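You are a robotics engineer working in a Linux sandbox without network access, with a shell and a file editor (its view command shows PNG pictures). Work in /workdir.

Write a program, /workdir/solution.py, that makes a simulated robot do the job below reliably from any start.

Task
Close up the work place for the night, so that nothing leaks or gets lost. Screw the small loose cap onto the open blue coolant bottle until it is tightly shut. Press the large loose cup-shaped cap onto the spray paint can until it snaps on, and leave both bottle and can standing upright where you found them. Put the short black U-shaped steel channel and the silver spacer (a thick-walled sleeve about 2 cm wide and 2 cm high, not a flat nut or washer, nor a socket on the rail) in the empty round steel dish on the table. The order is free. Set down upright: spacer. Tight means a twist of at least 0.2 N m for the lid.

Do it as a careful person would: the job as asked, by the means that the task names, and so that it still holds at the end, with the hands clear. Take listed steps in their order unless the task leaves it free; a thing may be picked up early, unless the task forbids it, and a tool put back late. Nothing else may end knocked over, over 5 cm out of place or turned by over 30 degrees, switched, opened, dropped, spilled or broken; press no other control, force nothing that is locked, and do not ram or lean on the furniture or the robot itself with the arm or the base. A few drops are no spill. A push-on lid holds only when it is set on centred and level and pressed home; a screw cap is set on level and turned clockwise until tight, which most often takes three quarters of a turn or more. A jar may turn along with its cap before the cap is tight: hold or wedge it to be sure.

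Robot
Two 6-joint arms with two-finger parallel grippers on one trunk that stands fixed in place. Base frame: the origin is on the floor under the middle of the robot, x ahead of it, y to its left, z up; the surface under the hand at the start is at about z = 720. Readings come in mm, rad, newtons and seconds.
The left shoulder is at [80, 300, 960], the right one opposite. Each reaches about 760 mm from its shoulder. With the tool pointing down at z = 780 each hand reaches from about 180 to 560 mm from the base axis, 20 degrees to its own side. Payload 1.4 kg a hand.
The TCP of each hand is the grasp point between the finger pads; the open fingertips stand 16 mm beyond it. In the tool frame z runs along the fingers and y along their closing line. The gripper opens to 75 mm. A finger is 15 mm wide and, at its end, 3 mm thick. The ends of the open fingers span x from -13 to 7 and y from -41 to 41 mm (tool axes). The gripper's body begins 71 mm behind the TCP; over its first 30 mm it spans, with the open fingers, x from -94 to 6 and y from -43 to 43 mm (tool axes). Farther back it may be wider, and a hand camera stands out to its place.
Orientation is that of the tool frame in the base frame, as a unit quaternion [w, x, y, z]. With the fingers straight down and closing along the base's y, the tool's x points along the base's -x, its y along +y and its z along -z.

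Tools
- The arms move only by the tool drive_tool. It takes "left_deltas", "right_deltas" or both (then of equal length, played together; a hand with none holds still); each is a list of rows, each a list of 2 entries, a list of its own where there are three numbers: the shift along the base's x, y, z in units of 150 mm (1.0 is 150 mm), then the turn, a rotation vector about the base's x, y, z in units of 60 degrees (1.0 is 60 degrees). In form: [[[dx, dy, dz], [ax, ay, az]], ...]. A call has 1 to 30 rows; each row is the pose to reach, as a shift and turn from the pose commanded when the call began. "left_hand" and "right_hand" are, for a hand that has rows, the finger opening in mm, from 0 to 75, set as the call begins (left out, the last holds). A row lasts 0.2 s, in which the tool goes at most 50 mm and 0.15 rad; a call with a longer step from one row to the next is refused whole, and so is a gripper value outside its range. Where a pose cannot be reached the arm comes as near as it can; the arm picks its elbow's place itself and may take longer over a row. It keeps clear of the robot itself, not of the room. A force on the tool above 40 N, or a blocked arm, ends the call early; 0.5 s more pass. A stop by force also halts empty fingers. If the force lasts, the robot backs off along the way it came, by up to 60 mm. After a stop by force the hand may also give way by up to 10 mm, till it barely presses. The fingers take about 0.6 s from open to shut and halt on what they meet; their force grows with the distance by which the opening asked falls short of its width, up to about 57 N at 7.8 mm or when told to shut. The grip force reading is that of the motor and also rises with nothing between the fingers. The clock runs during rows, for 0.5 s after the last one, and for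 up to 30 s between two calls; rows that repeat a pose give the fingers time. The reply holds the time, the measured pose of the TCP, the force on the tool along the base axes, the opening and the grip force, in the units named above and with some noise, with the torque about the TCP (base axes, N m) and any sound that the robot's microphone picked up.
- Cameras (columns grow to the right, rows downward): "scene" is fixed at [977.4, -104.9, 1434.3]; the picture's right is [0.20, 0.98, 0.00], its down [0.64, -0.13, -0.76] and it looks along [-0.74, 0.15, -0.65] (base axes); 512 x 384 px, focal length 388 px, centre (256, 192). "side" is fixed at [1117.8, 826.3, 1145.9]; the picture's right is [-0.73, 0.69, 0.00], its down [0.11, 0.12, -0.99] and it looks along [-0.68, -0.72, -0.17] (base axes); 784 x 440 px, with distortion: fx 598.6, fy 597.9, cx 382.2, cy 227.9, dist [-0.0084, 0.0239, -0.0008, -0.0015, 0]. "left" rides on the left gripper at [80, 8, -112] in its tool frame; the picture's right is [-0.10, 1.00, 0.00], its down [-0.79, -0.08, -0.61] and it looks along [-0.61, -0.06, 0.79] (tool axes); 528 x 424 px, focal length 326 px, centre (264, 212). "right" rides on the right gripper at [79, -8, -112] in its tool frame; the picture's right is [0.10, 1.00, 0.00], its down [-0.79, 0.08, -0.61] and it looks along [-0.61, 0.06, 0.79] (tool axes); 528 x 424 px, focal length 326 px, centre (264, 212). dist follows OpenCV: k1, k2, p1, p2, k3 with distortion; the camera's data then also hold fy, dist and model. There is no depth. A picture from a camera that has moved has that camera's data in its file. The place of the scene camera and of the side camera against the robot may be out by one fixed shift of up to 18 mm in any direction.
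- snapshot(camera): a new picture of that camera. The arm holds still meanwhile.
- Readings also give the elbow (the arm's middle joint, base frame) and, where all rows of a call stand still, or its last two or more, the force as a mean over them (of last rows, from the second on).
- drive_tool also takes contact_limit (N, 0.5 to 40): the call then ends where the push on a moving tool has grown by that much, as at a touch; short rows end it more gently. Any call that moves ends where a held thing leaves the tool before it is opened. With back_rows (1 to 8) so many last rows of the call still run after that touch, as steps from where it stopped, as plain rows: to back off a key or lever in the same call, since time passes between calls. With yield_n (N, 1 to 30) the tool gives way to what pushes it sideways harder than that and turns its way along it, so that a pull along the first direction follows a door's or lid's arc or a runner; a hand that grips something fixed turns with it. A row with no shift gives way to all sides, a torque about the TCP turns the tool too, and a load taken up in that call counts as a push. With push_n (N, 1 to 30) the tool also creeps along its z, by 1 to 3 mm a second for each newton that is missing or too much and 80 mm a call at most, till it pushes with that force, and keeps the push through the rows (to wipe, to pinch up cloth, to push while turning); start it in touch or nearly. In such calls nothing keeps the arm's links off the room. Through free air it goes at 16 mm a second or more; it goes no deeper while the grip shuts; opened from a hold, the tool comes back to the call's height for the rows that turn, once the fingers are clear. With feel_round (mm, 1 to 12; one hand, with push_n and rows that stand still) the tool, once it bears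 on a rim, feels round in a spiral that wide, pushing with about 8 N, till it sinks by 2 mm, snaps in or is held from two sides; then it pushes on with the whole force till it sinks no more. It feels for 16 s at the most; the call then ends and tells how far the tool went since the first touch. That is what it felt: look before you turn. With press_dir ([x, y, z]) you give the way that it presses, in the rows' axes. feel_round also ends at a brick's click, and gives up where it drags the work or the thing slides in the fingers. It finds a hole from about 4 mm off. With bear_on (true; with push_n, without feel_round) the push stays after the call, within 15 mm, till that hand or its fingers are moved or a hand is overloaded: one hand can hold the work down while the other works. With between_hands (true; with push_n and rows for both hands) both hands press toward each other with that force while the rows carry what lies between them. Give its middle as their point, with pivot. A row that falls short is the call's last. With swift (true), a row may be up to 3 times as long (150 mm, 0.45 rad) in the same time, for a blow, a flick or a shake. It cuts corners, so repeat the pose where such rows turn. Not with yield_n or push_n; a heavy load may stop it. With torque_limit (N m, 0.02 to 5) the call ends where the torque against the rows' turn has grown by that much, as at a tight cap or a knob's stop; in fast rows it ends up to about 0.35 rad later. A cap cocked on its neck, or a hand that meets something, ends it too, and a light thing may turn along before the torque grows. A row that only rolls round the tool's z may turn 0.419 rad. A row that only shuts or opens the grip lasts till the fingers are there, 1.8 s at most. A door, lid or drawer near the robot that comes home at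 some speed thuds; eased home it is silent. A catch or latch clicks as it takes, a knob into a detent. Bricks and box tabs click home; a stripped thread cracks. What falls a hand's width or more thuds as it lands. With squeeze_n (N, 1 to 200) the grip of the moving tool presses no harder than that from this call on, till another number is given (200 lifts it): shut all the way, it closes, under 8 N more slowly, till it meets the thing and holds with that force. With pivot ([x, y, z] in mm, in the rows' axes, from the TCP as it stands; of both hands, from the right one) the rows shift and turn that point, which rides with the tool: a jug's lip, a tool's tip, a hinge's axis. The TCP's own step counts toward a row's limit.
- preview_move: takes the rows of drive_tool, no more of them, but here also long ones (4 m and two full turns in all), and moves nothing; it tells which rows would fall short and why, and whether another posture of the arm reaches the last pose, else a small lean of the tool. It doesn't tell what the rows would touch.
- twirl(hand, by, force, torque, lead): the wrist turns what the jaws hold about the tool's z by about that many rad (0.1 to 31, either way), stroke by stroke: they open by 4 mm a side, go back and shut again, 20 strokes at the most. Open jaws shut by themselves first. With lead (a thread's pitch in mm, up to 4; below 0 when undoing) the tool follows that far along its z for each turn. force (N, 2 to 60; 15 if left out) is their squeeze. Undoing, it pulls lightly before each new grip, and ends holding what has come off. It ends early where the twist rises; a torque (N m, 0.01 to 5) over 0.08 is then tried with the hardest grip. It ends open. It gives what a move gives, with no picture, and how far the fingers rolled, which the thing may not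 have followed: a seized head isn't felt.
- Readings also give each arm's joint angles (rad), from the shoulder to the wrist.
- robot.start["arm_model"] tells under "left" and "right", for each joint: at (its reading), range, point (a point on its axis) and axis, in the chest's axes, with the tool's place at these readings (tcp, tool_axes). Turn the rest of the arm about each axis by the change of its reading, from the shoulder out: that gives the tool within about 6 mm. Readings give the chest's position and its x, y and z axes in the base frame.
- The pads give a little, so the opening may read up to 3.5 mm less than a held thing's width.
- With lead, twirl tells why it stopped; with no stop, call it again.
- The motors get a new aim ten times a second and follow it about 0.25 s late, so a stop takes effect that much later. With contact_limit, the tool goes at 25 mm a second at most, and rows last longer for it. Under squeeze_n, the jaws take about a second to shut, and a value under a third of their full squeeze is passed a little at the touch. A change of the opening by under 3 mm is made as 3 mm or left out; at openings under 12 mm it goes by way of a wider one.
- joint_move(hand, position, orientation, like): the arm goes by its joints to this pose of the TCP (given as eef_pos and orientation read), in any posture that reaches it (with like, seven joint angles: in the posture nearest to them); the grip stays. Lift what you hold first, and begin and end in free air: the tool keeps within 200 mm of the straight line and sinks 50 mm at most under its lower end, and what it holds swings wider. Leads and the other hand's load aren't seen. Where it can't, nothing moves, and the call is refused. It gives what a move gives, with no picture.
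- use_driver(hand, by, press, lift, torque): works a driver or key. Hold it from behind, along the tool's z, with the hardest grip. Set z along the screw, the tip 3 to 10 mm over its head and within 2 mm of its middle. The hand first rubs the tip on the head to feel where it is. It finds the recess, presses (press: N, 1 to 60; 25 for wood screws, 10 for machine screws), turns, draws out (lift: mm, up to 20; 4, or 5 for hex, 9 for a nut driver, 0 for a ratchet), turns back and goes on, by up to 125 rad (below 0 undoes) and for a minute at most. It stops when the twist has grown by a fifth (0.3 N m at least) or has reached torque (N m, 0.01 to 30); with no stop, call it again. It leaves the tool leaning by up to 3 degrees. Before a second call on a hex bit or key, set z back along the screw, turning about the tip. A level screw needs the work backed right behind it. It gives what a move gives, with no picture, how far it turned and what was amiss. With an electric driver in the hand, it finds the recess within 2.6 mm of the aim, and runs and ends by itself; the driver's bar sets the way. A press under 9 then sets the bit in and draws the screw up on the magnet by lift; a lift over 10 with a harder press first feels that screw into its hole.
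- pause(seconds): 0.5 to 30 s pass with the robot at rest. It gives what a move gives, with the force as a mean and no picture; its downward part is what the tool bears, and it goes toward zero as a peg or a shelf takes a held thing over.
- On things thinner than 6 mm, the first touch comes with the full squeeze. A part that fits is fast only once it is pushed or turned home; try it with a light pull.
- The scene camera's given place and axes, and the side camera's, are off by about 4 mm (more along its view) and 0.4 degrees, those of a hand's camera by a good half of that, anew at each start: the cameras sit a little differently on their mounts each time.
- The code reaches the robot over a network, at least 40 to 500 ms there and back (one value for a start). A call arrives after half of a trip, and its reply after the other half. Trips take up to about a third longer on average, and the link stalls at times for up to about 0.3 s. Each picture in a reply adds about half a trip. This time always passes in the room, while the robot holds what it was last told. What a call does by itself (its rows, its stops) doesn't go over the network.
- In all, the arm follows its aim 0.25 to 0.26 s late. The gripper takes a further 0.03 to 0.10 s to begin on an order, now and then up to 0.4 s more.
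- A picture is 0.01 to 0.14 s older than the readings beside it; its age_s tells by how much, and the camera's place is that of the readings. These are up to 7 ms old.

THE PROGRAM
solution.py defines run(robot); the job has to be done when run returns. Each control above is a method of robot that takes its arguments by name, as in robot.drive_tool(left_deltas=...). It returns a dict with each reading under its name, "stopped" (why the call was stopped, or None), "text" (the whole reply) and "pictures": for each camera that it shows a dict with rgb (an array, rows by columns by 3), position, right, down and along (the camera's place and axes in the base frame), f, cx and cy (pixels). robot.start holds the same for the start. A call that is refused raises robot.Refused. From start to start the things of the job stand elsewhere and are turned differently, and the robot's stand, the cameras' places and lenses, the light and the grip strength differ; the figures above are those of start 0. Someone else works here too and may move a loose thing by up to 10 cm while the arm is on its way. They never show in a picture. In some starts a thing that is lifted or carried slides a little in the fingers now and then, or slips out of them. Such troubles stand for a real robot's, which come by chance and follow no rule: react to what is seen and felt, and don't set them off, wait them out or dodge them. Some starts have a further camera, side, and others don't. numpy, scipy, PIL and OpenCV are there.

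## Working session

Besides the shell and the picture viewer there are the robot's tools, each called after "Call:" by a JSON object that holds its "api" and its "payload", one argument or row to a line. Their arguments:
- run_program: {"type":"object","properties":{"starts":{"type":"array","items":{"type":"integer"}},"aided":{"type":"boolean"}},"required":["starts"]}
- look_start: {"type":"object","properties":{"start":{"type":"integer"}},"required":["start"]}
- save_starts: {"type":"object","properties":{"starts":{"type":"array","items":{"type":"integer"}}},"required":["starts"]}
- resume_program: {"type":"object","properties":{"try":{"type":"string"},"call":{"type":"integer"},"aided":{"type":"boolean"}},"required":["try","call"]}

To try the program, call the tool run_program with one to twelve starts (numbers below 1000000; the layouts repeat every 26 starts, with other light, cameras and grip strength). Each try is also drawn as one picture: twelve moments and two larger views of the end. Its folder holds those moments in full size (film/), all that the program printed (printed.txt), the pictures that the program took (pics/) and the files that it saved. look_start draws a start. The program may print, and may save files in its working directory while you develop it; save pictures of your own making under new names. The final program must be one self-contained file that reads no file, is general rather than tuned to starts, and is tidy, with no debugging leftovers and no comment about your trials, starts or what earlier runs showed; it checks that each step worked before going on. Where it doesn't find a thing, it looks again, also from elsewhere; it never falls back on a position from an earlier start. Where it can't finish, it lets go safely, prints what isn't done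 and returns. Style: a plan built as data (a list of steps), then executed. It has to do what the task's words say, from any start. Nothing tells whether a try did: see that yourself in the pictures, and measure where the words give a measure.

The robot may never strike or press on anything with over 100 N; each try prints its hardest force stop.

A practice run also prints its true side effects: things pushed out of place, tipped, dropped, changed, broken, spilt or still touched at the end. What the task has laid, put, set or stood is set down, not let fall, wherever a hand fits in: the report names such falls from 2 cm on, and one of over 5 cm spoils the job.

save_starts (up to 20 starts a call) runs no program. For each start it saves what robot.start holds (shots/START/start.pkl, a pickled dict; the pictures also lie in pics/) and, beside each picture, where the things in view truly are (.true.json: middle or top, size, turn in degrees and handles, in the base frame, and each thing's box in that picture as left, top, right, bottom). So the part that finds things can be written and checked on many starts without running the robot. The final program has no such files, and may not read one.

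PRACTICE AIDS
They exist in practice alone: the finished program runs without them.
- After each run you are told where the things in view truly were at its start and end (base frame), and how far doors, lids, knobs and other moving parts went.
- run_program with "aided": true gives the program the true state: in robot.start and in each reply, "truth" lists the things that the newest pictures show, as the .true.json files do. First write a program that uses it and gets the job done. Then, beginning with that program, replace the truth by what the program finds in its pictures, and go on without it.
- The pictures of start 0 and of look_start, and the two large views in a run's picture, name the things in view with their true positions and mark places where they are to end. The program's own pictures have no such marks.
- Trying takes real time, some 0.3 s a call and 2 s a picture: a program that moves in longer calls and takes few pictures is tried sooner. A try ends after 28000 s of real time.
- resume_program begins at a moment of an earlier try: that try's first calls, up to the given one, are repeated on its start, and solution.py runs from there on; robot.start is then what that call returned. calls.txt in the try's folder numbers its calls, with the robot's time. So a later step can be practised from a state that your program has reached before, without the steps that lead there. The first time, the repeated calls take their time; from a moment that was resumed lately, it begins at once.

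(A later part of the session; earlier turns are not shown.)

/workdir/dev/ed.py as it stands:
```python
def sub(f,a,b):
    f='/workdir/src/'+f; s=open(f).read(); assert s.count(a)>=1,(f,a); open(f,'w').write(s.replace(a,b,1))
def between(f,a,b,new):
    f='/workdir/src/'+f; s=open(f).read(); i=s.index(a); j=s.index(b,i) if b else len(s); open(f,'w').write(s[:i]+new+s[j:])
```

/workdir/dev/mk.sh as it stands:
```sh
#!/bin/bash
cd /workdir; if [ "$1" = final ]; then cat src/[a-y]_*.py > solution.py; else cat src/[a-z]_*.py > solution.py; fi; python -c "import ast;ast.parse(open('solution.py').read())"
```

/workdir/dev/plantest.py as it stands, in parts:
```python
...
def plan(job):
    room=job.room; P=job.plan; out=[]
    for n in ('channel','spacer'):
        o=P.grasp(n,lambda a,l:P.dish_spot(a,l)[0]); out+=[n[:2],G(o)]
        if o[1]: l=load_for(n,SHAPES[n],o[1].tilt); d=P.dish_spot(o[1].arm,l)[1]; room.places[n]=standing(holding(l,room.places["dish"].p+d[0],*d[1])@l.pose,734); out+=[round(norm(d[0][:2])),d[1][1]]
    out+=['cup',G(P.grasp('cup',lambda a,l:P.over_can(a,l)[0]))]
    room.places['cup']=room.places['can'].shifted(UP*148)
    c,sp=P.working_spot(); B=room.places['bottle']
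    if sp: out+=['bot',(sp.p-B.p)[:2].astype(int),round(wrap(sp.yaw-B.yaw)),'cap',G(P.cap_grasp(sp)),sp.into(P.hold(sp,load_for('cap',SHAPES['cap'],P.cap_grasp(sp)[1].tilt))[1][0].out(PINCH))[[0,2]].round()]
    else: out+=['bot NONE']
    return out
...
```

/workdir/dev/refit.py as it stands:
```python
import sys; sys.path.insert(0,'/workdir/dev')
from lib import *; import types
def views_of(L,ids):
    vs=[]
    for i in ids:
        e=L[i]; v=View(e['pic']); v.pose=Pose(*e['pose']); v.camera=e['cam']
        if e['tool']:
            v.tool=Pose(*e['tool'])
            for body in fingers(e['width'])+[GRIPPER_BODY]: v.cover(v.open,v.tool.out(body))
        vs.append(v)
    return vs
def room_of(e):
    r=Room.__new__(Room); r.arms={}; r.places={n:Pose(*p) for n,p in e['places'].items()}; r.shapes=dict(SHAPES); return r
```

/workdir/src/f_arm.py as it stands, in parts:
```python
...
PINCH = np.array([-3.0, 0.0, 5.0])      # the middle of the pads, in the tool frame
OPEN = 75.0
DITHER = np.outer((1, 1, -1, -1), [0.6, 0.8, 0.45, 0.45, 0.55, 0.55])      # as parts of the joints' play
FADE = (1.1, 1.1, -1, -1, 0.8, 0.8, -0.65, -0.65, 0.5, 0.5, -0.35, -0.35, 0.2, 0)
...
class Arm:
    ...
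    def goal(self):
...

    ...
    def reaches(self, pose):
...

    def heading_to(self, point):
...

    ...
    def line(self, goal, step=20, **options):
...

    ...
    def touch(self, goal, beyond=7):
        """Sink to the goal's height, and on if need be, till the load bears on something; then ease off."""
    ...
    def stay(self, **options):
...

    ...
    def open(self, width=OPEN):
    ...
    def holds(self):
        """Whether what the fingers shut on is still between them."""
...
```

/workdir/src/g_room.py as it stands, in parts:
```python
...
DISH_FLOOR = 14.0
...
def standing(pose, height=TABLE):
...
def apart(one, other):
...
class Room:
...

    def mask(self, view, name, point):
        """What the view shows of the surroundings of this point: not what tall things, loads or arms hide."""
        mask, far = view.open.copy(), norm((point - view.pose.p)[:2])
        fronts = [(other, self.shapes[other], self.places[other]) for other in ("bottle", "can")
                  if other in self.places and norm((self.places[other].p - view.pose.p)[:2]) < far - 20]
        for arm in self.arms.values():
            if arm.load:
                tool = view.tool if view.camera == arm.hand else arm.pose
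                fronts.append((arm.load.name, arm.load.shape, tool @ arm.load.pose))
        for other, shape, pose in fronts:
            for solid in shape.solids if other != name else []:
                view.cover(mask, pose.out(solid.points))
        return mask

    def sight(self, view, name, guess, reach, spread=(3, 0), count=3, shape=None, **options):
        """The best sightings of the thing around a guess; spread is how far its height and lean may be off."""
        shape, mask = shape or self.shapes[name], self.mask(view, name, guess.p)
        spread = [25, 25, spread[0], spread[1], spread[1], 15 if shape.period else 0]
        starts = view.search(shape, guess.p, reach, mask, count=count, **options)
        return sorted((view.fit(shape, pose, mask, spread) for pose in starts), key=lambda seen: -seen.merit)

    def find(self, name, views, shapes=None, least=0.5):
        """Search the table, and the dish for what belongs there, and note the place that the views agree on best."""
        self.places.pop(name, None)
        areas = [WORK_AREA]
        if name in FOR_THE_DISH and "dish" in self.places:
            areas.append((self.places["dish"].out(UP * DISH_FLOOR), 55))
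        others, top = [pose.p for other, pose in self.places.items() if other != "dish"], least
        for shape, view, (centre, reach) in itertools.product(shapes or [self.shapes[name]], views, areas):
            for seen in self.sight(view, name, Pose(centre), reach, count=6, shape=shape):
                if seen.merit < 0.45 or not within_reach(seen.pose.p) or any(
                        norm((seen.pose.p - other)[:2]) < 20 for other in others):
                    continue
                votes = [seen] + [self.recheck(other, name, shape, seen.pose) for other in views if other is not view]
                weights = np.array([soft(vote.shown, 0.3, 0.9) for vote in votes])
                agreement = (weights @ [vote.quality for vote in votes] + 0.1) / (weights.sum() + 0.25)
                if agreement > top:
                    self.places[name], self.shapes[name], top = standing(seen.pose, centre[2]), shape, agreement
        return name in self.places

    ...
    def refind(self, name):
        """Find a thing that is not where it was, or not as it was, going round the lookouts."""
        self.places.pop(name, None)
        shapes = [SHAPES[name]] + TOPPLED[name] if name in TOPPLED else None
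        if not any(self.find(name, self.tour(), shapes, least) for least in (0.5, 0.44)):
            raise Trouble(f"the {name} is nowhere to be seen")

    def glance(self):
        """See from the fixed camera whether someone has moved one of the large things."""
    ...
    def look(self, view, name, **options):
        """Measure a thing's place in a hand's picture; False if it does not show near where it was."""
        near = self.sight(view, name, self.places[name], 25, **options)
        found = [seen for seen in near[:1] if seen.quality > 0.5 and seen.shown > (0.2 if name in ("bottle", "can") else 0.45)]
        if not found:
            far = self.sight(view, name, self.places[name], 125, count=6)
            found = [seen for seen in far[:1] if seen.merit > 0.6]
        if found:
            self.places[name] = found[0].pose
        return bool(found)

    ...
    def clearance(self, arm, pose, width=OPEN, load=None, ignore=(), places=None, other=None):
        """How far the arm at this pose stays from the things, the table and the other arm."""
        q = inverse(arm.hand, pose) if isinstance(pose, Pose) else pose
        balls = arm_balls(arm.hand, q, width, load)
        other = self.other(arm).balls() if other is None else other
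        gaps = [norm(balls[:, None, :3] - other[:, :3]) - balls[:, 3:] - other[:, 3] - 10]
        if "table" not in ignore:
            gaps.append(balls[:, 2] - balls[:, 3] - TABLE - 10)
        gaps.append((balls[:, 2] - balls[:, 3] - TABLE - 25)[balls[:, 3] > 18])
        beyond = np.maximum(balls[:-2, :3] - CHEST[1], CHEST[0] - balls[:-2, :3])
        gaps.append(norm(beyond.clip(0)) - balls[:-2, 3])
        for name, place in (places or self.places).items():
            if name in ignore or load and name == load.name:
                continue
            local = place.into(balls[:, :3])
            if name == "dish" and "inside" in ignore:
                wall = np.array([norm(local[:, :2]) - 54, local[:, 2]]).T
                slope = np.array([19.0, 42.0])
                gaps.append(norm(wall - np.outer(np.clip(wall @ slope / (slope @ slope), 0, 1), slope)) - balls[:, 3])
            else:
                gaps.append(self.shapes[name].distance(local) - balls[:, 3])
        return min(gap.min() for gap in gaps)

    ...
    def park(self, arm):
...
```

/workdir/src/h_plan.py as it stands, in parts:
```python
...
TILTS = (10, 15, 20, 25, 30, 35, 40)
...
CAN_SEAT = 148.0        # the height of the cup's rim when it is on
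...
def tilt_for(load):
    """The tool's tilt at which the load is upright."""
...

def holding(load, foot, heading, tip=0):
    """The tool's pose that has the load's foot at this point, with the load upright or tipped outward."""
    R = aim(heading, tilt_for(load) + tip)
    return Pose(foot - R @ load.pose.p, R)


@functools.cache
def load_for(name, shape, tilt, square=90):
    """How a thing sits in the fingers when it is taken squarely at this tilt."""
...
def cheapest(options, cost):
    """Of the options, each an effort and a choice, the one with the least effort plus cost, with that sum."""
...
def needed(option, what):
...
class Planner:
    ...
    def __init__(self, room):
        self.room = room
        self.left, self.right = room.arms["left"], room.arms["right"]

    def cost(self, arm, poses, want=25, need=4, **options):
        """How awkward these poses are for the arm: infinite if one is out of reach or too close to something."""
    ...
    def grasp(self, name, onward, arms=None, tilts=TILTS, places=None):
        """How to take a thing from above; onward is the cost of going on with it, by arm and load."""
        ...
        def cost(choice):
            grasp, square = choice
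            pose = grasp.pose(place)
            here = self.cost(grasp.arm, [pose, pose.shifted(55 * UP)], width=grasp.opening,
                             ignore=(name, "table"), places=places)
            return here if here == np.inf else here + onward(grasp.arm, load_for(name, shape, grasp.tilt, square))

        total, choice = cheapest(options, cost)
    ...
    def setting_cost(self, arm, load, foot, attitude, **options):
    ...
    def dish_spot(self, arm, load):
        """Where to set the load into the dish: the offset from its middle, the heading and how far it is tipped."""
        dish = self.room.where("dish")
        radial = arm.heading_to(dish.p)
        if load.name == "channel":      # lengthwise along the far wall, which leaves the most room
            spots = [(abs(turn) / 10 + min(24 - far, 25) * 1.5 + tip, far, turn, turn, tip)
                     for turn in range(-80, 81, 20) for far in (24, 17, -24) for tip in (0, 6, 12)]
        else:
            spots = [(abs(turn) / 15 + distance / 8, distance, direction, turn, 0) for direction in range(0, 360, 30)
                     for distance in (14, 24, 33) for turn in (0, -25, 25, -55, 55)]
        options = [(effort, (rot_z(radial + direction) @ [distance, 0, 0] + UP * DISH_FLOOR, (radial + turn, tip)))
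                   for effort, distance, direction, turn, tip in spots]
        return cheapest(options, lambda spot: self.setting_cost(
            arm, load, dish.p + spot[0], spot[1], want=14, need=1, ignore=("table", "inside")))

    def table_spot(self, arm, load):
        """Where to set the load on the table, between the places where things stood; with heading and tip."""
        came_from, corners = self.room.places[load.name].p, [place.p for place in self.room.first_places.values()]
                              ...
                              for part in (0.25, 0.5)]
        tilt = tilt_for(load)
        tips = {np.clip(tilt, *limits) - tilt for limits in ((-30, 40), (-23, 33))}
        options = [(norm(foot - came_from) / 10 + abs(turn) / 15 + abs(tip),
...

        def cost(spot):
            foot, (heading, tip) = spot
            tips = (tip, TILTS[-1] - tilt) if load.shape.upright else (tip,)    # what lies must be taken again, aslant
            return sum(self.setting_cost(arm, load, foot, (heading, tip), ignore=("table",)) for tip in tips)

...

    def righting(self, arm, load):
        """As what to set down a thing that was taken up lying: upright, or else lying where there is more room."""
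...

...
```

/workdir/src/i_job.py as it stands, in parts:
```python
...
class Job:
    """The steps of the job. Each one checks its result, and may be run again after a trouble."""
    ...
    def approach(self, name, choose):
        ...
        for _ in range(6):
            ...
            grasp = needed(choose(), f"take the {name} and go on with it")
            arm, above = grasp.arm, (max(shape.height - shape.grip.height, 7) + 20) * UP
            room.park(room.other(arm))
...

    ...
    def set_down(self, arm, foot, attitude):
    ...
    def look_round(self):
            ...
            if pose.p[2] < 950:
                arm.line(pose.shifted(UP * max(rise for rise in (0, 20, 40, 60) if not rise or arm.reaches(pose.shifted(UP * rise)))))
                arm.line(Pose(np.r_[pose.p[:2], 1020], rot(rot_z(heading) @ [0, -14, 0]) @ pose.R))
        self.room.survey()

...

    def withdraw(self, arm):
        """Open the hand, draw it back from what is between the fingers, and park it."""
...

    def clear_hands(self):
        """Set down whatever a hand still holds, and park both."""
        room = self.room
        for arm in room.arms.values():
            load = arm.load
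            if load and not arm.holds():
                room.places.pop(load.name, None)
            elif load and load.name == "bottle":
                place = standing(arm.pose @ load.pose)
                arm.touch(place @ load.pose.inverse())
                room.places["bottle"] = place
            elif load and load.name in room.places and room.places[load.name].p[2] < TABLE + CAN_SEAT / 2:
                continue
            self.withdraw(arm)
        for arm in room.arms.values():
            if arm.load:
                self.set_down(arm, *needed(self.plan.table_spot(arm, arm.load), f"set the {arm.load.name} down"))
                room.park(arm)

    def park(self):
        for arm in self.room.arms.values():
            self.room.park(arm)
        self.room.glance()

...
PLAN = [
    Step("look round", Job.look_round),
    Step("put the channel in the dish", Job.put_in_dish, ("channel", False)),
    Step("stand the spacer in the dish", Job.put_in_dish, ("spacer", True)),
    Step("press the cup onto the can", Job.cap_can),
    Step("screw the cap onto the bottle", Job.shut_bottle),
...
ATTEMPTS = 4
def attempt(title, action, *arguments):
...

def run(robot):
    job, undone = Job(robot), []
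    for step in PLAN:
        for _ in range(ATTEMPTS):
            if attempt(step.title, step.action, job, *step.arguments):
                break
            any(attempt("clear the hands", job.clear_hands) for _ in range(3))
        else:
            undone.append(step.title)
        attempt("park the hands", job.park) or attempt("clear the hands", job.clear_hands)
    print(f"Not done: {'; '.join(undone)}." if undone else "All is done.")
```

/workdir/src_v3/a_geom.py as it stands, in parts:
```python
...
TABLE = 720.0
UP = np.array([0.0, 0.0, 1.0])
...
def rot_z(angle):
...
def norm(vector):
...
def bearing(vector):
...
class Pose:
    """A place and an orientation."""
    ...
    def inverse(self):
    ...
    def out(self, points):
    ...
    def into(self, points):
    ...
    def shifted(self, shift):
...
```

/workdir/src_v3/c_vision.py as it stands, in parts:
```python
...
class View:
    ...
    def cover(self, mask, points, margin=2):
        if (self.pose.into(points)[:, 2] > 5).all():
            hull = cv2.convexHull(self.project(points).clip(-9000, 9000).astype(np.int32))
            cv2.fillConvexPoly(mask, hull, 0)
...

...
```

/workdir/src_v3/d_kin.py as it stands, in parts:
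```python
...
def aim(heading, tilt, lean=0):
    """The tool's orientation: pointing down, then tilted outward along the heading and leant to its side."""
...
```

View /workdir/v/a.png

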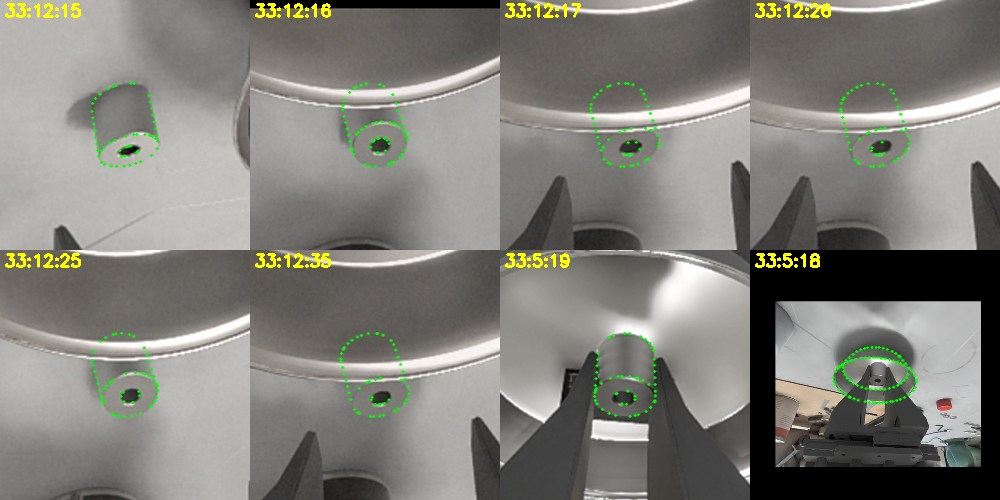

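```bash
cd /workdir; cat > /tmp/e1.py <<'EOF'
import sys; sys.path.insert(0,'/workdir/dev')
from ed import *
# masks
between('g_room.py',"    def mask(","    def sight(",'''    def mask(self, view, name, point):
        """What the view shows of the surroundings of this point: not what things in front or loads hide."""
        mask, far = view.open.copy(), norm((point - view.pose.p)[:2])
        fronts = {other: (self.shapes[other], place) for other, place in self.places.items()
                  if norm((place.p - view.pose.p)[:2]) < far - 20 and norm((place.p - point)[:2]) > self.shapes[other].radius}
        for arm in self.arms.values():
            if arm.load:
                tool = view.tool if view.camera == arm.hand else arm.pose
                fronts[arm.load.name] = arm.load.shape, tool @ arm.load.pose
        fronts.pop(name, None)
        for shape, pose in fronts.values():
            for solid in shape.solids:
                view.cover(mask, pose.out(solid.points))
        return mask

    def hides(self, name, tool):
        """Whether something stands between this thing and the camera of a hand at this pose."""
        eye, point = tool.out(HAND_CAMERA), self.places[name].out(UP[None] * self.shapes[name].height / 2)
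        return any(solid.hides(place.into(point), place.into(eye))[0]
                   for other, place in self.places.items() if other != name for solid in self.shapes[other].solids)

''')
sub('f_arm.py',"OPEN = 75.0\n","HAND_CAMERA = np.array([80.0, 0.0, -112.0])\nOPEN = 75.0\n")
sub('g_room.py','''seen.shown > (0.2 if name in ("bottle", "can") else 0.45)]''','''seen.shown > (0.2 if name in ("bottle", "can") else 0.3)]''')
sub('g_room.py','''                if agreement > top:''','''                agreement -= apart(seen.pose, self.first_places.get(name, seen.pose)) / 6000
                if agreement > top:''')
sub('g_room.py','''for least in (0.5, 0.44))''','''for least in (0.48, 0.43))''')
sub('g_room.py','''if name == "dish" and "inside" in ignore:''','''if name == "dish":''')
# absolute attitudes
between('h_plan.py',"def holding(","@functools.cache",'''def holding(load, foot, heading, tilt=None):
    """The tool's pose that has the load's foot at this point; with no tilt given, the load is upright."""
    R = aim(heading, tilt_for(load) if tilt is None else tilt)
    return Pose(foot - R @ load.pose.p, R)


''')
sub('h_plan.py',"the heading and how far it is tipped.","and the hand's heading and tilt.")
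sub('h_plan.py',"UP * DISH_FLOOR, (radial + turn, tip)))","UP * DISH_FLOOR, (radial + turn, tilt + tip)))")
sub('h_plan.py',"""        radial = arm.heading_to(dish.p)
""","""        radial, tilt = arm.heading_to(dish.p), tilt_for(load)
""")
sub('h_plan.py',"""distance, direction, turn, 0) for direction in range(0, 360, 30)
                     for distance in (14, 24, 33) for turn in (0, -25, 25, -55, 55)]""","""distance, direction, turn, tip) for direction in range(0, 360, 30)
                     for distance in (14, 24, 33) for turn in (0, -25, 25, -55, 55) for tip in (0, 6)]""")
sub('h_plan.py',"spots = [(abs(turn) / 15 + distance / 8,","spots = [(abs(turn) / 15 + distance / 8 + 3 * tip,")
sub('h_plan.py','''ignore=("table", "inside")''','''ignore=("table",)''')
between('h_plan.py',"        tilt = tilt_for(load)\n        tips","    def righting(",'''        upright = tilt_for(load)
        tilts = {np.clip(upright, *limits) for limits in ((-30, 40), (-23, 33))}
        options = [(norm(foot - came_from) / 10 + abs(turn) / 15 + abs(tilt - upright),
                    (np.r_[foot[:2], TABLE], (arm.heading_to(foot) + turn, tilt)))
                   for foot in feet for turn in range(-90, 91, 30) for tilt in tilts if abs(tilt - upright) < 30]

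        def cost(spot):
            foot, (heading, tilt) = spot
            tilts = (tilt, TILTS[-1]) if load.shape.upright else (tilt,)    # what lies must be taken again, aslant
            return sum(self.setting_cost(arm, load, foot, (heading, tilt), ignore=("table",)) for tilt in tilts)

        return cheapest(options, cost)

''')
sub('h_plan.py',"things stood; with heading and tip.","things stood; with heading and tilt.")
# line of sight, and variety on a new try
sub('h_plan.py',"""        self.left, self.right = room.arms["left"], room.arms["right"]
""","""        self.left, self.right = room.arms["left"], room.arms["right"]
        self.tried = collections.defaultdict(list)      # by thing, the grasps that were begun
""")
sub('h_plan.py',"""            return here if here == np.inf else here + onward(grasp.arm, load_for(name, shape, grasp.tilt, square))
""","""            if here == np.inf:
                return here
            blind = sum(self.room.hides(name, pose.shifted(rise * UP)) for rise in (27, 55))
            again = sum(old.arm is grasp.arm and abs(old.heading - grasp.heading) < 20 for old in self.tried[name])
            return here + 20 * blind + 8 * again + onward(grasp.arm, load_for(name, shape, grasp.tilt, square))
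""")
sub('i_job.py',"""            arm, above = grasp.arm, (max""","""            self.plan.tried[name].append(grasp)
            arm, above = grasp.arm, (max""")
between('i_job.py',"    def clear_hands(","Step = ",'''    def clear_hands(self):
        """Set down whatever a hand still holds, park both, and see whether things are where they were."""
        room = self.room
        for arm in room.arms.values():
            load = arm.load
            if load and not arm.holds():
                room.places.pop(load.name, None)
            elif load and load.name == "bottle":
                place = standing(arm.pose @ load.pose)
                arm.touch(place @ load.pose.inverse())
                room.places["bottle"] = place
            elif load and load.name in room.places and room.places[load.name].p[2] < TABLE + CAN_SEAT / 2:
                self.back_off(arm, 45 * UP)
                continue
            self.withdraw(arm)
        for arm in room.arms.values():
            if arm.load:
                self.set_down(arm, *needed(self.plan.table_spot(arm, arm.load), f"set the {arm.load.name} down"))
                room.park(arm)
        room.glance()


''')
between('i_job.py',"    def withdraw(","    def clear_hands(",'''    def back_off(self, arm, way):
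        """Go straight along this way, as far as the arm reaches."""
        for part in (1, 0.7, 0.4):
            if arm.reaches(arm.goal.shifted(part * way)):
                return arm.line(arm.goal.shifted(part * way), step=12)

    def withdraw(self, arm):
        """Open the hand, draw it back from what is between the fingers, and park it."""
        pose = arm.goal
        level = pose.R[2, 2] > -0.66
        if pose.p[2] < 990:
            arm.open(OPEN if level else arm.width + 14)
            arm.stay()
            self.back_off(arm, rot_z(bearing(pose.R[:, 2])) @ [-85, 0, 0] if level else 45 * UP)
        arm.load = None
        self.room.park(arm)

''')
between('i_job.py',"def run(robot):",None,'''def run(robot):
    job, undone = Job(robot), []
    for step in PLAN:
        for _ in range(ATTEMPTS):
            done = attempt(step.title, step.action, job, *step.arguments)
            any(attempt("clear the hands", job.clear_hands) for _ in range(3))
            if done:
                break
        else:
            undone.append(step.title)
    print(f"Not done: {'; '.join(undone)}." if undone else "All is done.")
''')
sub('i_job.py',"""                arm.line(pose.shifted(UP * max(rise for rise in (0, 20, 40, 60) if not rise or arm.reaches(pose.shifted(UP * rise)))))
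""","""                self.back_off(arm, 60 * UP)
""")
EOF
python /tmp/e1.py; sed -i 's/r.shapes=dict(SHAPES); return r/r.shapes=dict(SHAPES); r.first_places={}; return r/' dev/refit.py; sed -i 's/out+=\[round(norm(d\[0\]\[:2\])),d\[1\]\[1\]\]/out+=[round(norm(d[0][:2])),round(d[1][1])]/' dev/plantest.py; cat > /tmp/t.py <<'EOF'
import sys; sys.path.insert(0,'/workdir/dev')
from refit import *
L=load(33,12)
for i in (15,16,17,25,26,35):
    e=L[i]; v=views_of(L,[i])[0]; room=room_of(e); s=room.sight(v,'spacer',room.places['spacer'],25)[0]; print(i,s.pose.p,round(s.quality,2),round(s.shown,2),room.hides('spacer',v.tool))
EOF
python /tmp/t.py; timeout 500 python dev/plantest.py | cut -c1-190
```

```text
15 [390.6 -62.4 719.6] 0.19 1.0 False
16 [466.5 -49.2 724.8] 0.63 1.0 False
17 [464.1 -55.6 721.1] 0.34 1.0 False
25 [465.3 -51.6 723.4] 0.51 1.0 False
26 [464.4 -54.8 721.1] 0.36 1.0 False
35 [465.7 -51.2 723.7] 0.34 1.0 False
0 ch r h23 t20 l-11 o62 c68| 24 32 sp r h45 t20 l0 o50 c4| 33 20 cup r h40 t20 l0 o75 c4| bot [0 0] 0 cap l h-72 t10 l0 o68 c63| [ 15. 110.] t11
1 ch l h-2 t20 l0 o72 c15| 24 26 sp l h-52 t20 l0 o50 c9| 14 20 cup r h70 t10 l0 o75 c21| bot [0 0] 0 cap l h-57 t20 l0 o68 c23| [ 28. 110.] t4
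2 ch l h-0 t20 l0 o72 c11| 24 20 sp l h12 t10 l0 o50 c20| 33 10 cup r h-14 t15 l0 o75 c7| bot [0 0] 0 cap l h39 t20 l0 o68 c40| [ 15. 110.] t3
3 ch l h-86 t35 l0 o72 c33| 24 41 sp l h-28 t30 l0 o50 c8| 24 30 cup r h54 t20 l0 o75 c6| bot [0 0] 0 cap l h4 t20 l0 o68 c23| [-28. 110.] t2
4 ch l h-33 t35 l0 o72 c17| 24 35 sp l h25 t25 l11 o50 c40| 33 25 cup r h40 t10 l0 o75 c22| bot [0 0] 0 cap l h18 t15 l0 o68 c51| [-28. 110.] t5
5 ch r h-4 t35 l0 o72 c30| 24 35 sp r h45 t20 l0 o50 c4| 33 20 cup r h-21 t15 l0 o75 c45| bot [0 0] 0 cap l h4 t20 l0 o68 c25| [ 28. 110.] t2
6 ch r h110 t30 l0 o72 c30| 24 42 sp r h19 t30 l0 o50 c9| 24 30 cup r h-27 t25 l0 o75 c7| bot [0 0] -56 cap l h-30 t30 l0 o68 c33| [-28. 110.] t5
7 ch l h-36 t40 l0 o72 c51| 17 40 sp l h-40 t30 l0 o50 c15| 33 30 cup r h9 t15 l0 o75 c18| bot [0 0] -85 cap l h-41 t20 l0 o68 c25| [ 28. 110.] t11
8 ch l h-41 t30 l0 o72 c20| 24 42 sp l h-30 t30 l0 o50 c9| 33 30 cup r h39 t20 l0 o75 c4| bot [0 0] 66 cap l h-56 t20 l0 o68 c25| [-28. 110.] t13
9 ch l h-94 t35 l0 o72 c42| 24 47 sp r h33 t30 l0 o50 c17| 33 30 cup r h78 t40 l0 o75 c26| bot [0 0] 54 cap l h-1 t20 l0 o68 c23| [ 28. 110.] t12
10 ch r h23 t30 l0 o72 c12| 24 30 sp r h50 t25 l0 o50 c7| 33 25 cup r h46 t20 l0 o75 c4| bot [-40   0] -18 cap l h9 t20 l0 o68 c24| [ 28. 110.] t10
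11 ch r h-74 t25 l0 o72 c25| 24 31 sp r h40 t20 l0 o50 c4| 33 20 cup r h-57 t20 l0 o75 c8| bot [0 0] 0 cap l h29 t25 l0 o68 c29| [-28. 110.] t2
12 ch l h-61 t25 l0 o72 c10| 24 25 sp l h-90 t35 l0 o50 c25| 24 35 cup r h10 t20 l0 o75 c0| bot [-40   0] -18 cap l h3 t20 l0 o68 c20| [-28. 110.] t21
13 ch l h-7 t20 l-11 o72 c45| 24 20 sp l h-26 t20 l0 o50 c4| 33 20 cup r h16 t20 l0 o75 c0| bot [-40   0] -50 cap l h-66 t20 l0 o68 c31| [-28. 110.] t8
14 ch r h-1 t30 l0 o72 c15| 24 30 sp r h43 t35 l0 o50 c18| 24 35 cup r h48 t20 l0 o75 c6| bot [0 0] 0 cap l h-1 t20 l0 o68 c79| [-15. 125.] t12
15 ch r h7 t25 l0 o72 c13| 24 31 sp r h35 t20 l0 o50 c4| 33 20 cup r h-12 t15 l0 o75 c17| bot [0 0] 0 cap l h-46 t20 l0 o68 c32| [-28. 110.] t2
16 ch r h-4 t30 l0 o72 c18| 24 36 sp r h61 t30 l0 o50 c14| 24 30 cup r h48 t10 l0 o75 c23| bot [0 0] 0 cap l h-61 t25 l0 o68 c38| [ 28. 110.] t2
17 ch r h-27 t25 l0 o72 c21| 24 31 sp r h42 t35 l0 o50 c21| 24 35 cup r h-36 t15 l0 o75 c10| bot [0 0] 0 cap l h34 t20 l0 o68 c33| [ 28. 110.] t3
18 ch l h-41 t30 l0 o72 c14| 24 30 sp r h52 t30 l0 o50 c13| 24 30 cup r h-20 t20 l0 o75 c4| bot [-40   0] -18 cap l h18 t20 l0 o68 c22| [ 28. 110.] t22
19 ch r h46 t25 l0 o72 c7| 24 25 sp r h47 t20 l0 o50 c10| 24 20 cup r h18 t20 l0 o75 c2| bot [0 0] 0 cap l h29 t25 l0 o68 c35| [ 15. 110.] t3
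20 ch r h59 t25 l0 o72 c9| 24 25 sp r h-4 t35 l0 o50 c28| 24 35 cup r h-20 t10 l0 o75 c38| bot [0 0] 0 cap l h-27 t15 l0 o68 c75| [24. 95.] t10
21 ch r h-4 t40 l0 o72 c39| 24 40 sp r h37 t25 l0 o50 c7| 33 25 cup r h-6 t15 l0 o75 c10| bot [0 0] -51 cap l h19 t20 l0 o68 c30| [-28. 110.] t13
22 ch l h-16 t40 l0 o72 c40| 24 40 sp r h79 t30 l0 o50 c23| 33 30 cup r h39 t20 l0 o75 c4| bot [0 0] 0 cap l h19 t20 l0 o68 c26| [ 28. 110.] t3
23 ch r h-34 t25 l0 o72 c26| 24 37 sp r h5 t25 l0 o50 c10| 33 25 cup r h-42 t20 l0 o75 c6| bot [0 0] 58 cap l h-16 t20 l0 o68 c20| [ 28. 110.] t10
24 ch r h59 t35 l0 o72 c44| 24 47 sp r h43 t35 l0 o50 c20| 33 35 cup r h-22 t25 l0 o75 c15| bot [0 0] -49 cap l h5 t30 l0 o68 c32| [-28. 110.] t8
25 ch l h8 t30 l0 o62 c44| 24 42 sp l h-44 t30 l0 o50 c9| 33 30 cup r h-21 t20 l0 o75 c4| bot [0 0] 0 cap l h-56 t20 l0 o68 c27| [ 28. 110.] t3
```

```bash
cd /workdir; cat > /tmp/e1.py <<'EOF'
import sys; sys.path.insert(0,'/workdir/dev')
from ed import *
sub('c_vision.py',"""        if (self.pose.into(points)[:, 2] > 5).all():
""","""        points = points[self.pose.into(points)[:, 2] > 5]
        if len(points):
""")
EOF
python /tmp/e1.py; cat >> /tmp/t.py <<'EOF'
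    print(v.pose.p, room.places['dish'].p, room.places['spacer'].p, v.tool.out(HAND_CAMERA))
EOF
python /tmp/t.py
```

```text
15 [390.6 -62.4 719.6] 0.19 1.0 False
[367.9  93.5 844.1] [526.9  38.8 722.3] [397.4 -38.1 720. ] [363.5  93.8 846.6]
16 [466.4 -49.4 724.5] 0.8 0.79 False
[515.2  59.6 872.2] [526.9  38.8 722.3] [466.2 -55.  721.3] [511.5  62.5 874. ]
17 [464.3 -55.1 721.4] 0.6 0.66 False
[512.1  65.5 840.9] [526.9  38.8 722.3] [466.5 -49.2 724.8] [508.3  68.4 842.7]
25 [465.1 -51.9 723.3] 0.64 0.8 False
[509.5  64.5 869.7] [526.9  38.8 722.3] [464.3 -52.4 720. ] [505.7  67.5 871.5]
26 [464.5 -54.8 721.1] 0.64 0.59 False
[510.   64.1 837.5] [526.9  38.8 722.3] [465.3 -51.6 723.4] [506.3  67.  839.3]
35 [465.  -52.9 722.4] 0.57 0.64 False
[509.1  63.5 839.5] [526.9  38.8 722.3] [464.8 -51.7 723.9] [505.3  66.5 841.3]
```

```bash
cd /workdir; sed -i 's|self.places\[name\].out(UP\[None\] \* self.shapes\[name\].height / 2)|self.places[name].out(UP[None] * 4)|; s|Whether something stands between this thing and|Whether something stands between the foot of this thing and|' src/g_room.py; python /tmp/t.py | grep -E "True|False"; dev/mk.sh
```

```text
15 [390.6 -62.4 719.6] 0.19 1.0 False
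16 [466.4 -49.4 724.5] 0.8 0.79 False
17 [464.3 -55.1 721.4] 0.6 0.66 True
25 [465.1 -51.9 723.3] 0.64 0.8 False
26 [464.5 -54.8 721.1] 0.64 0.59 True
35 [465.  -52.9 722.4] 0.57 0.64 True
```

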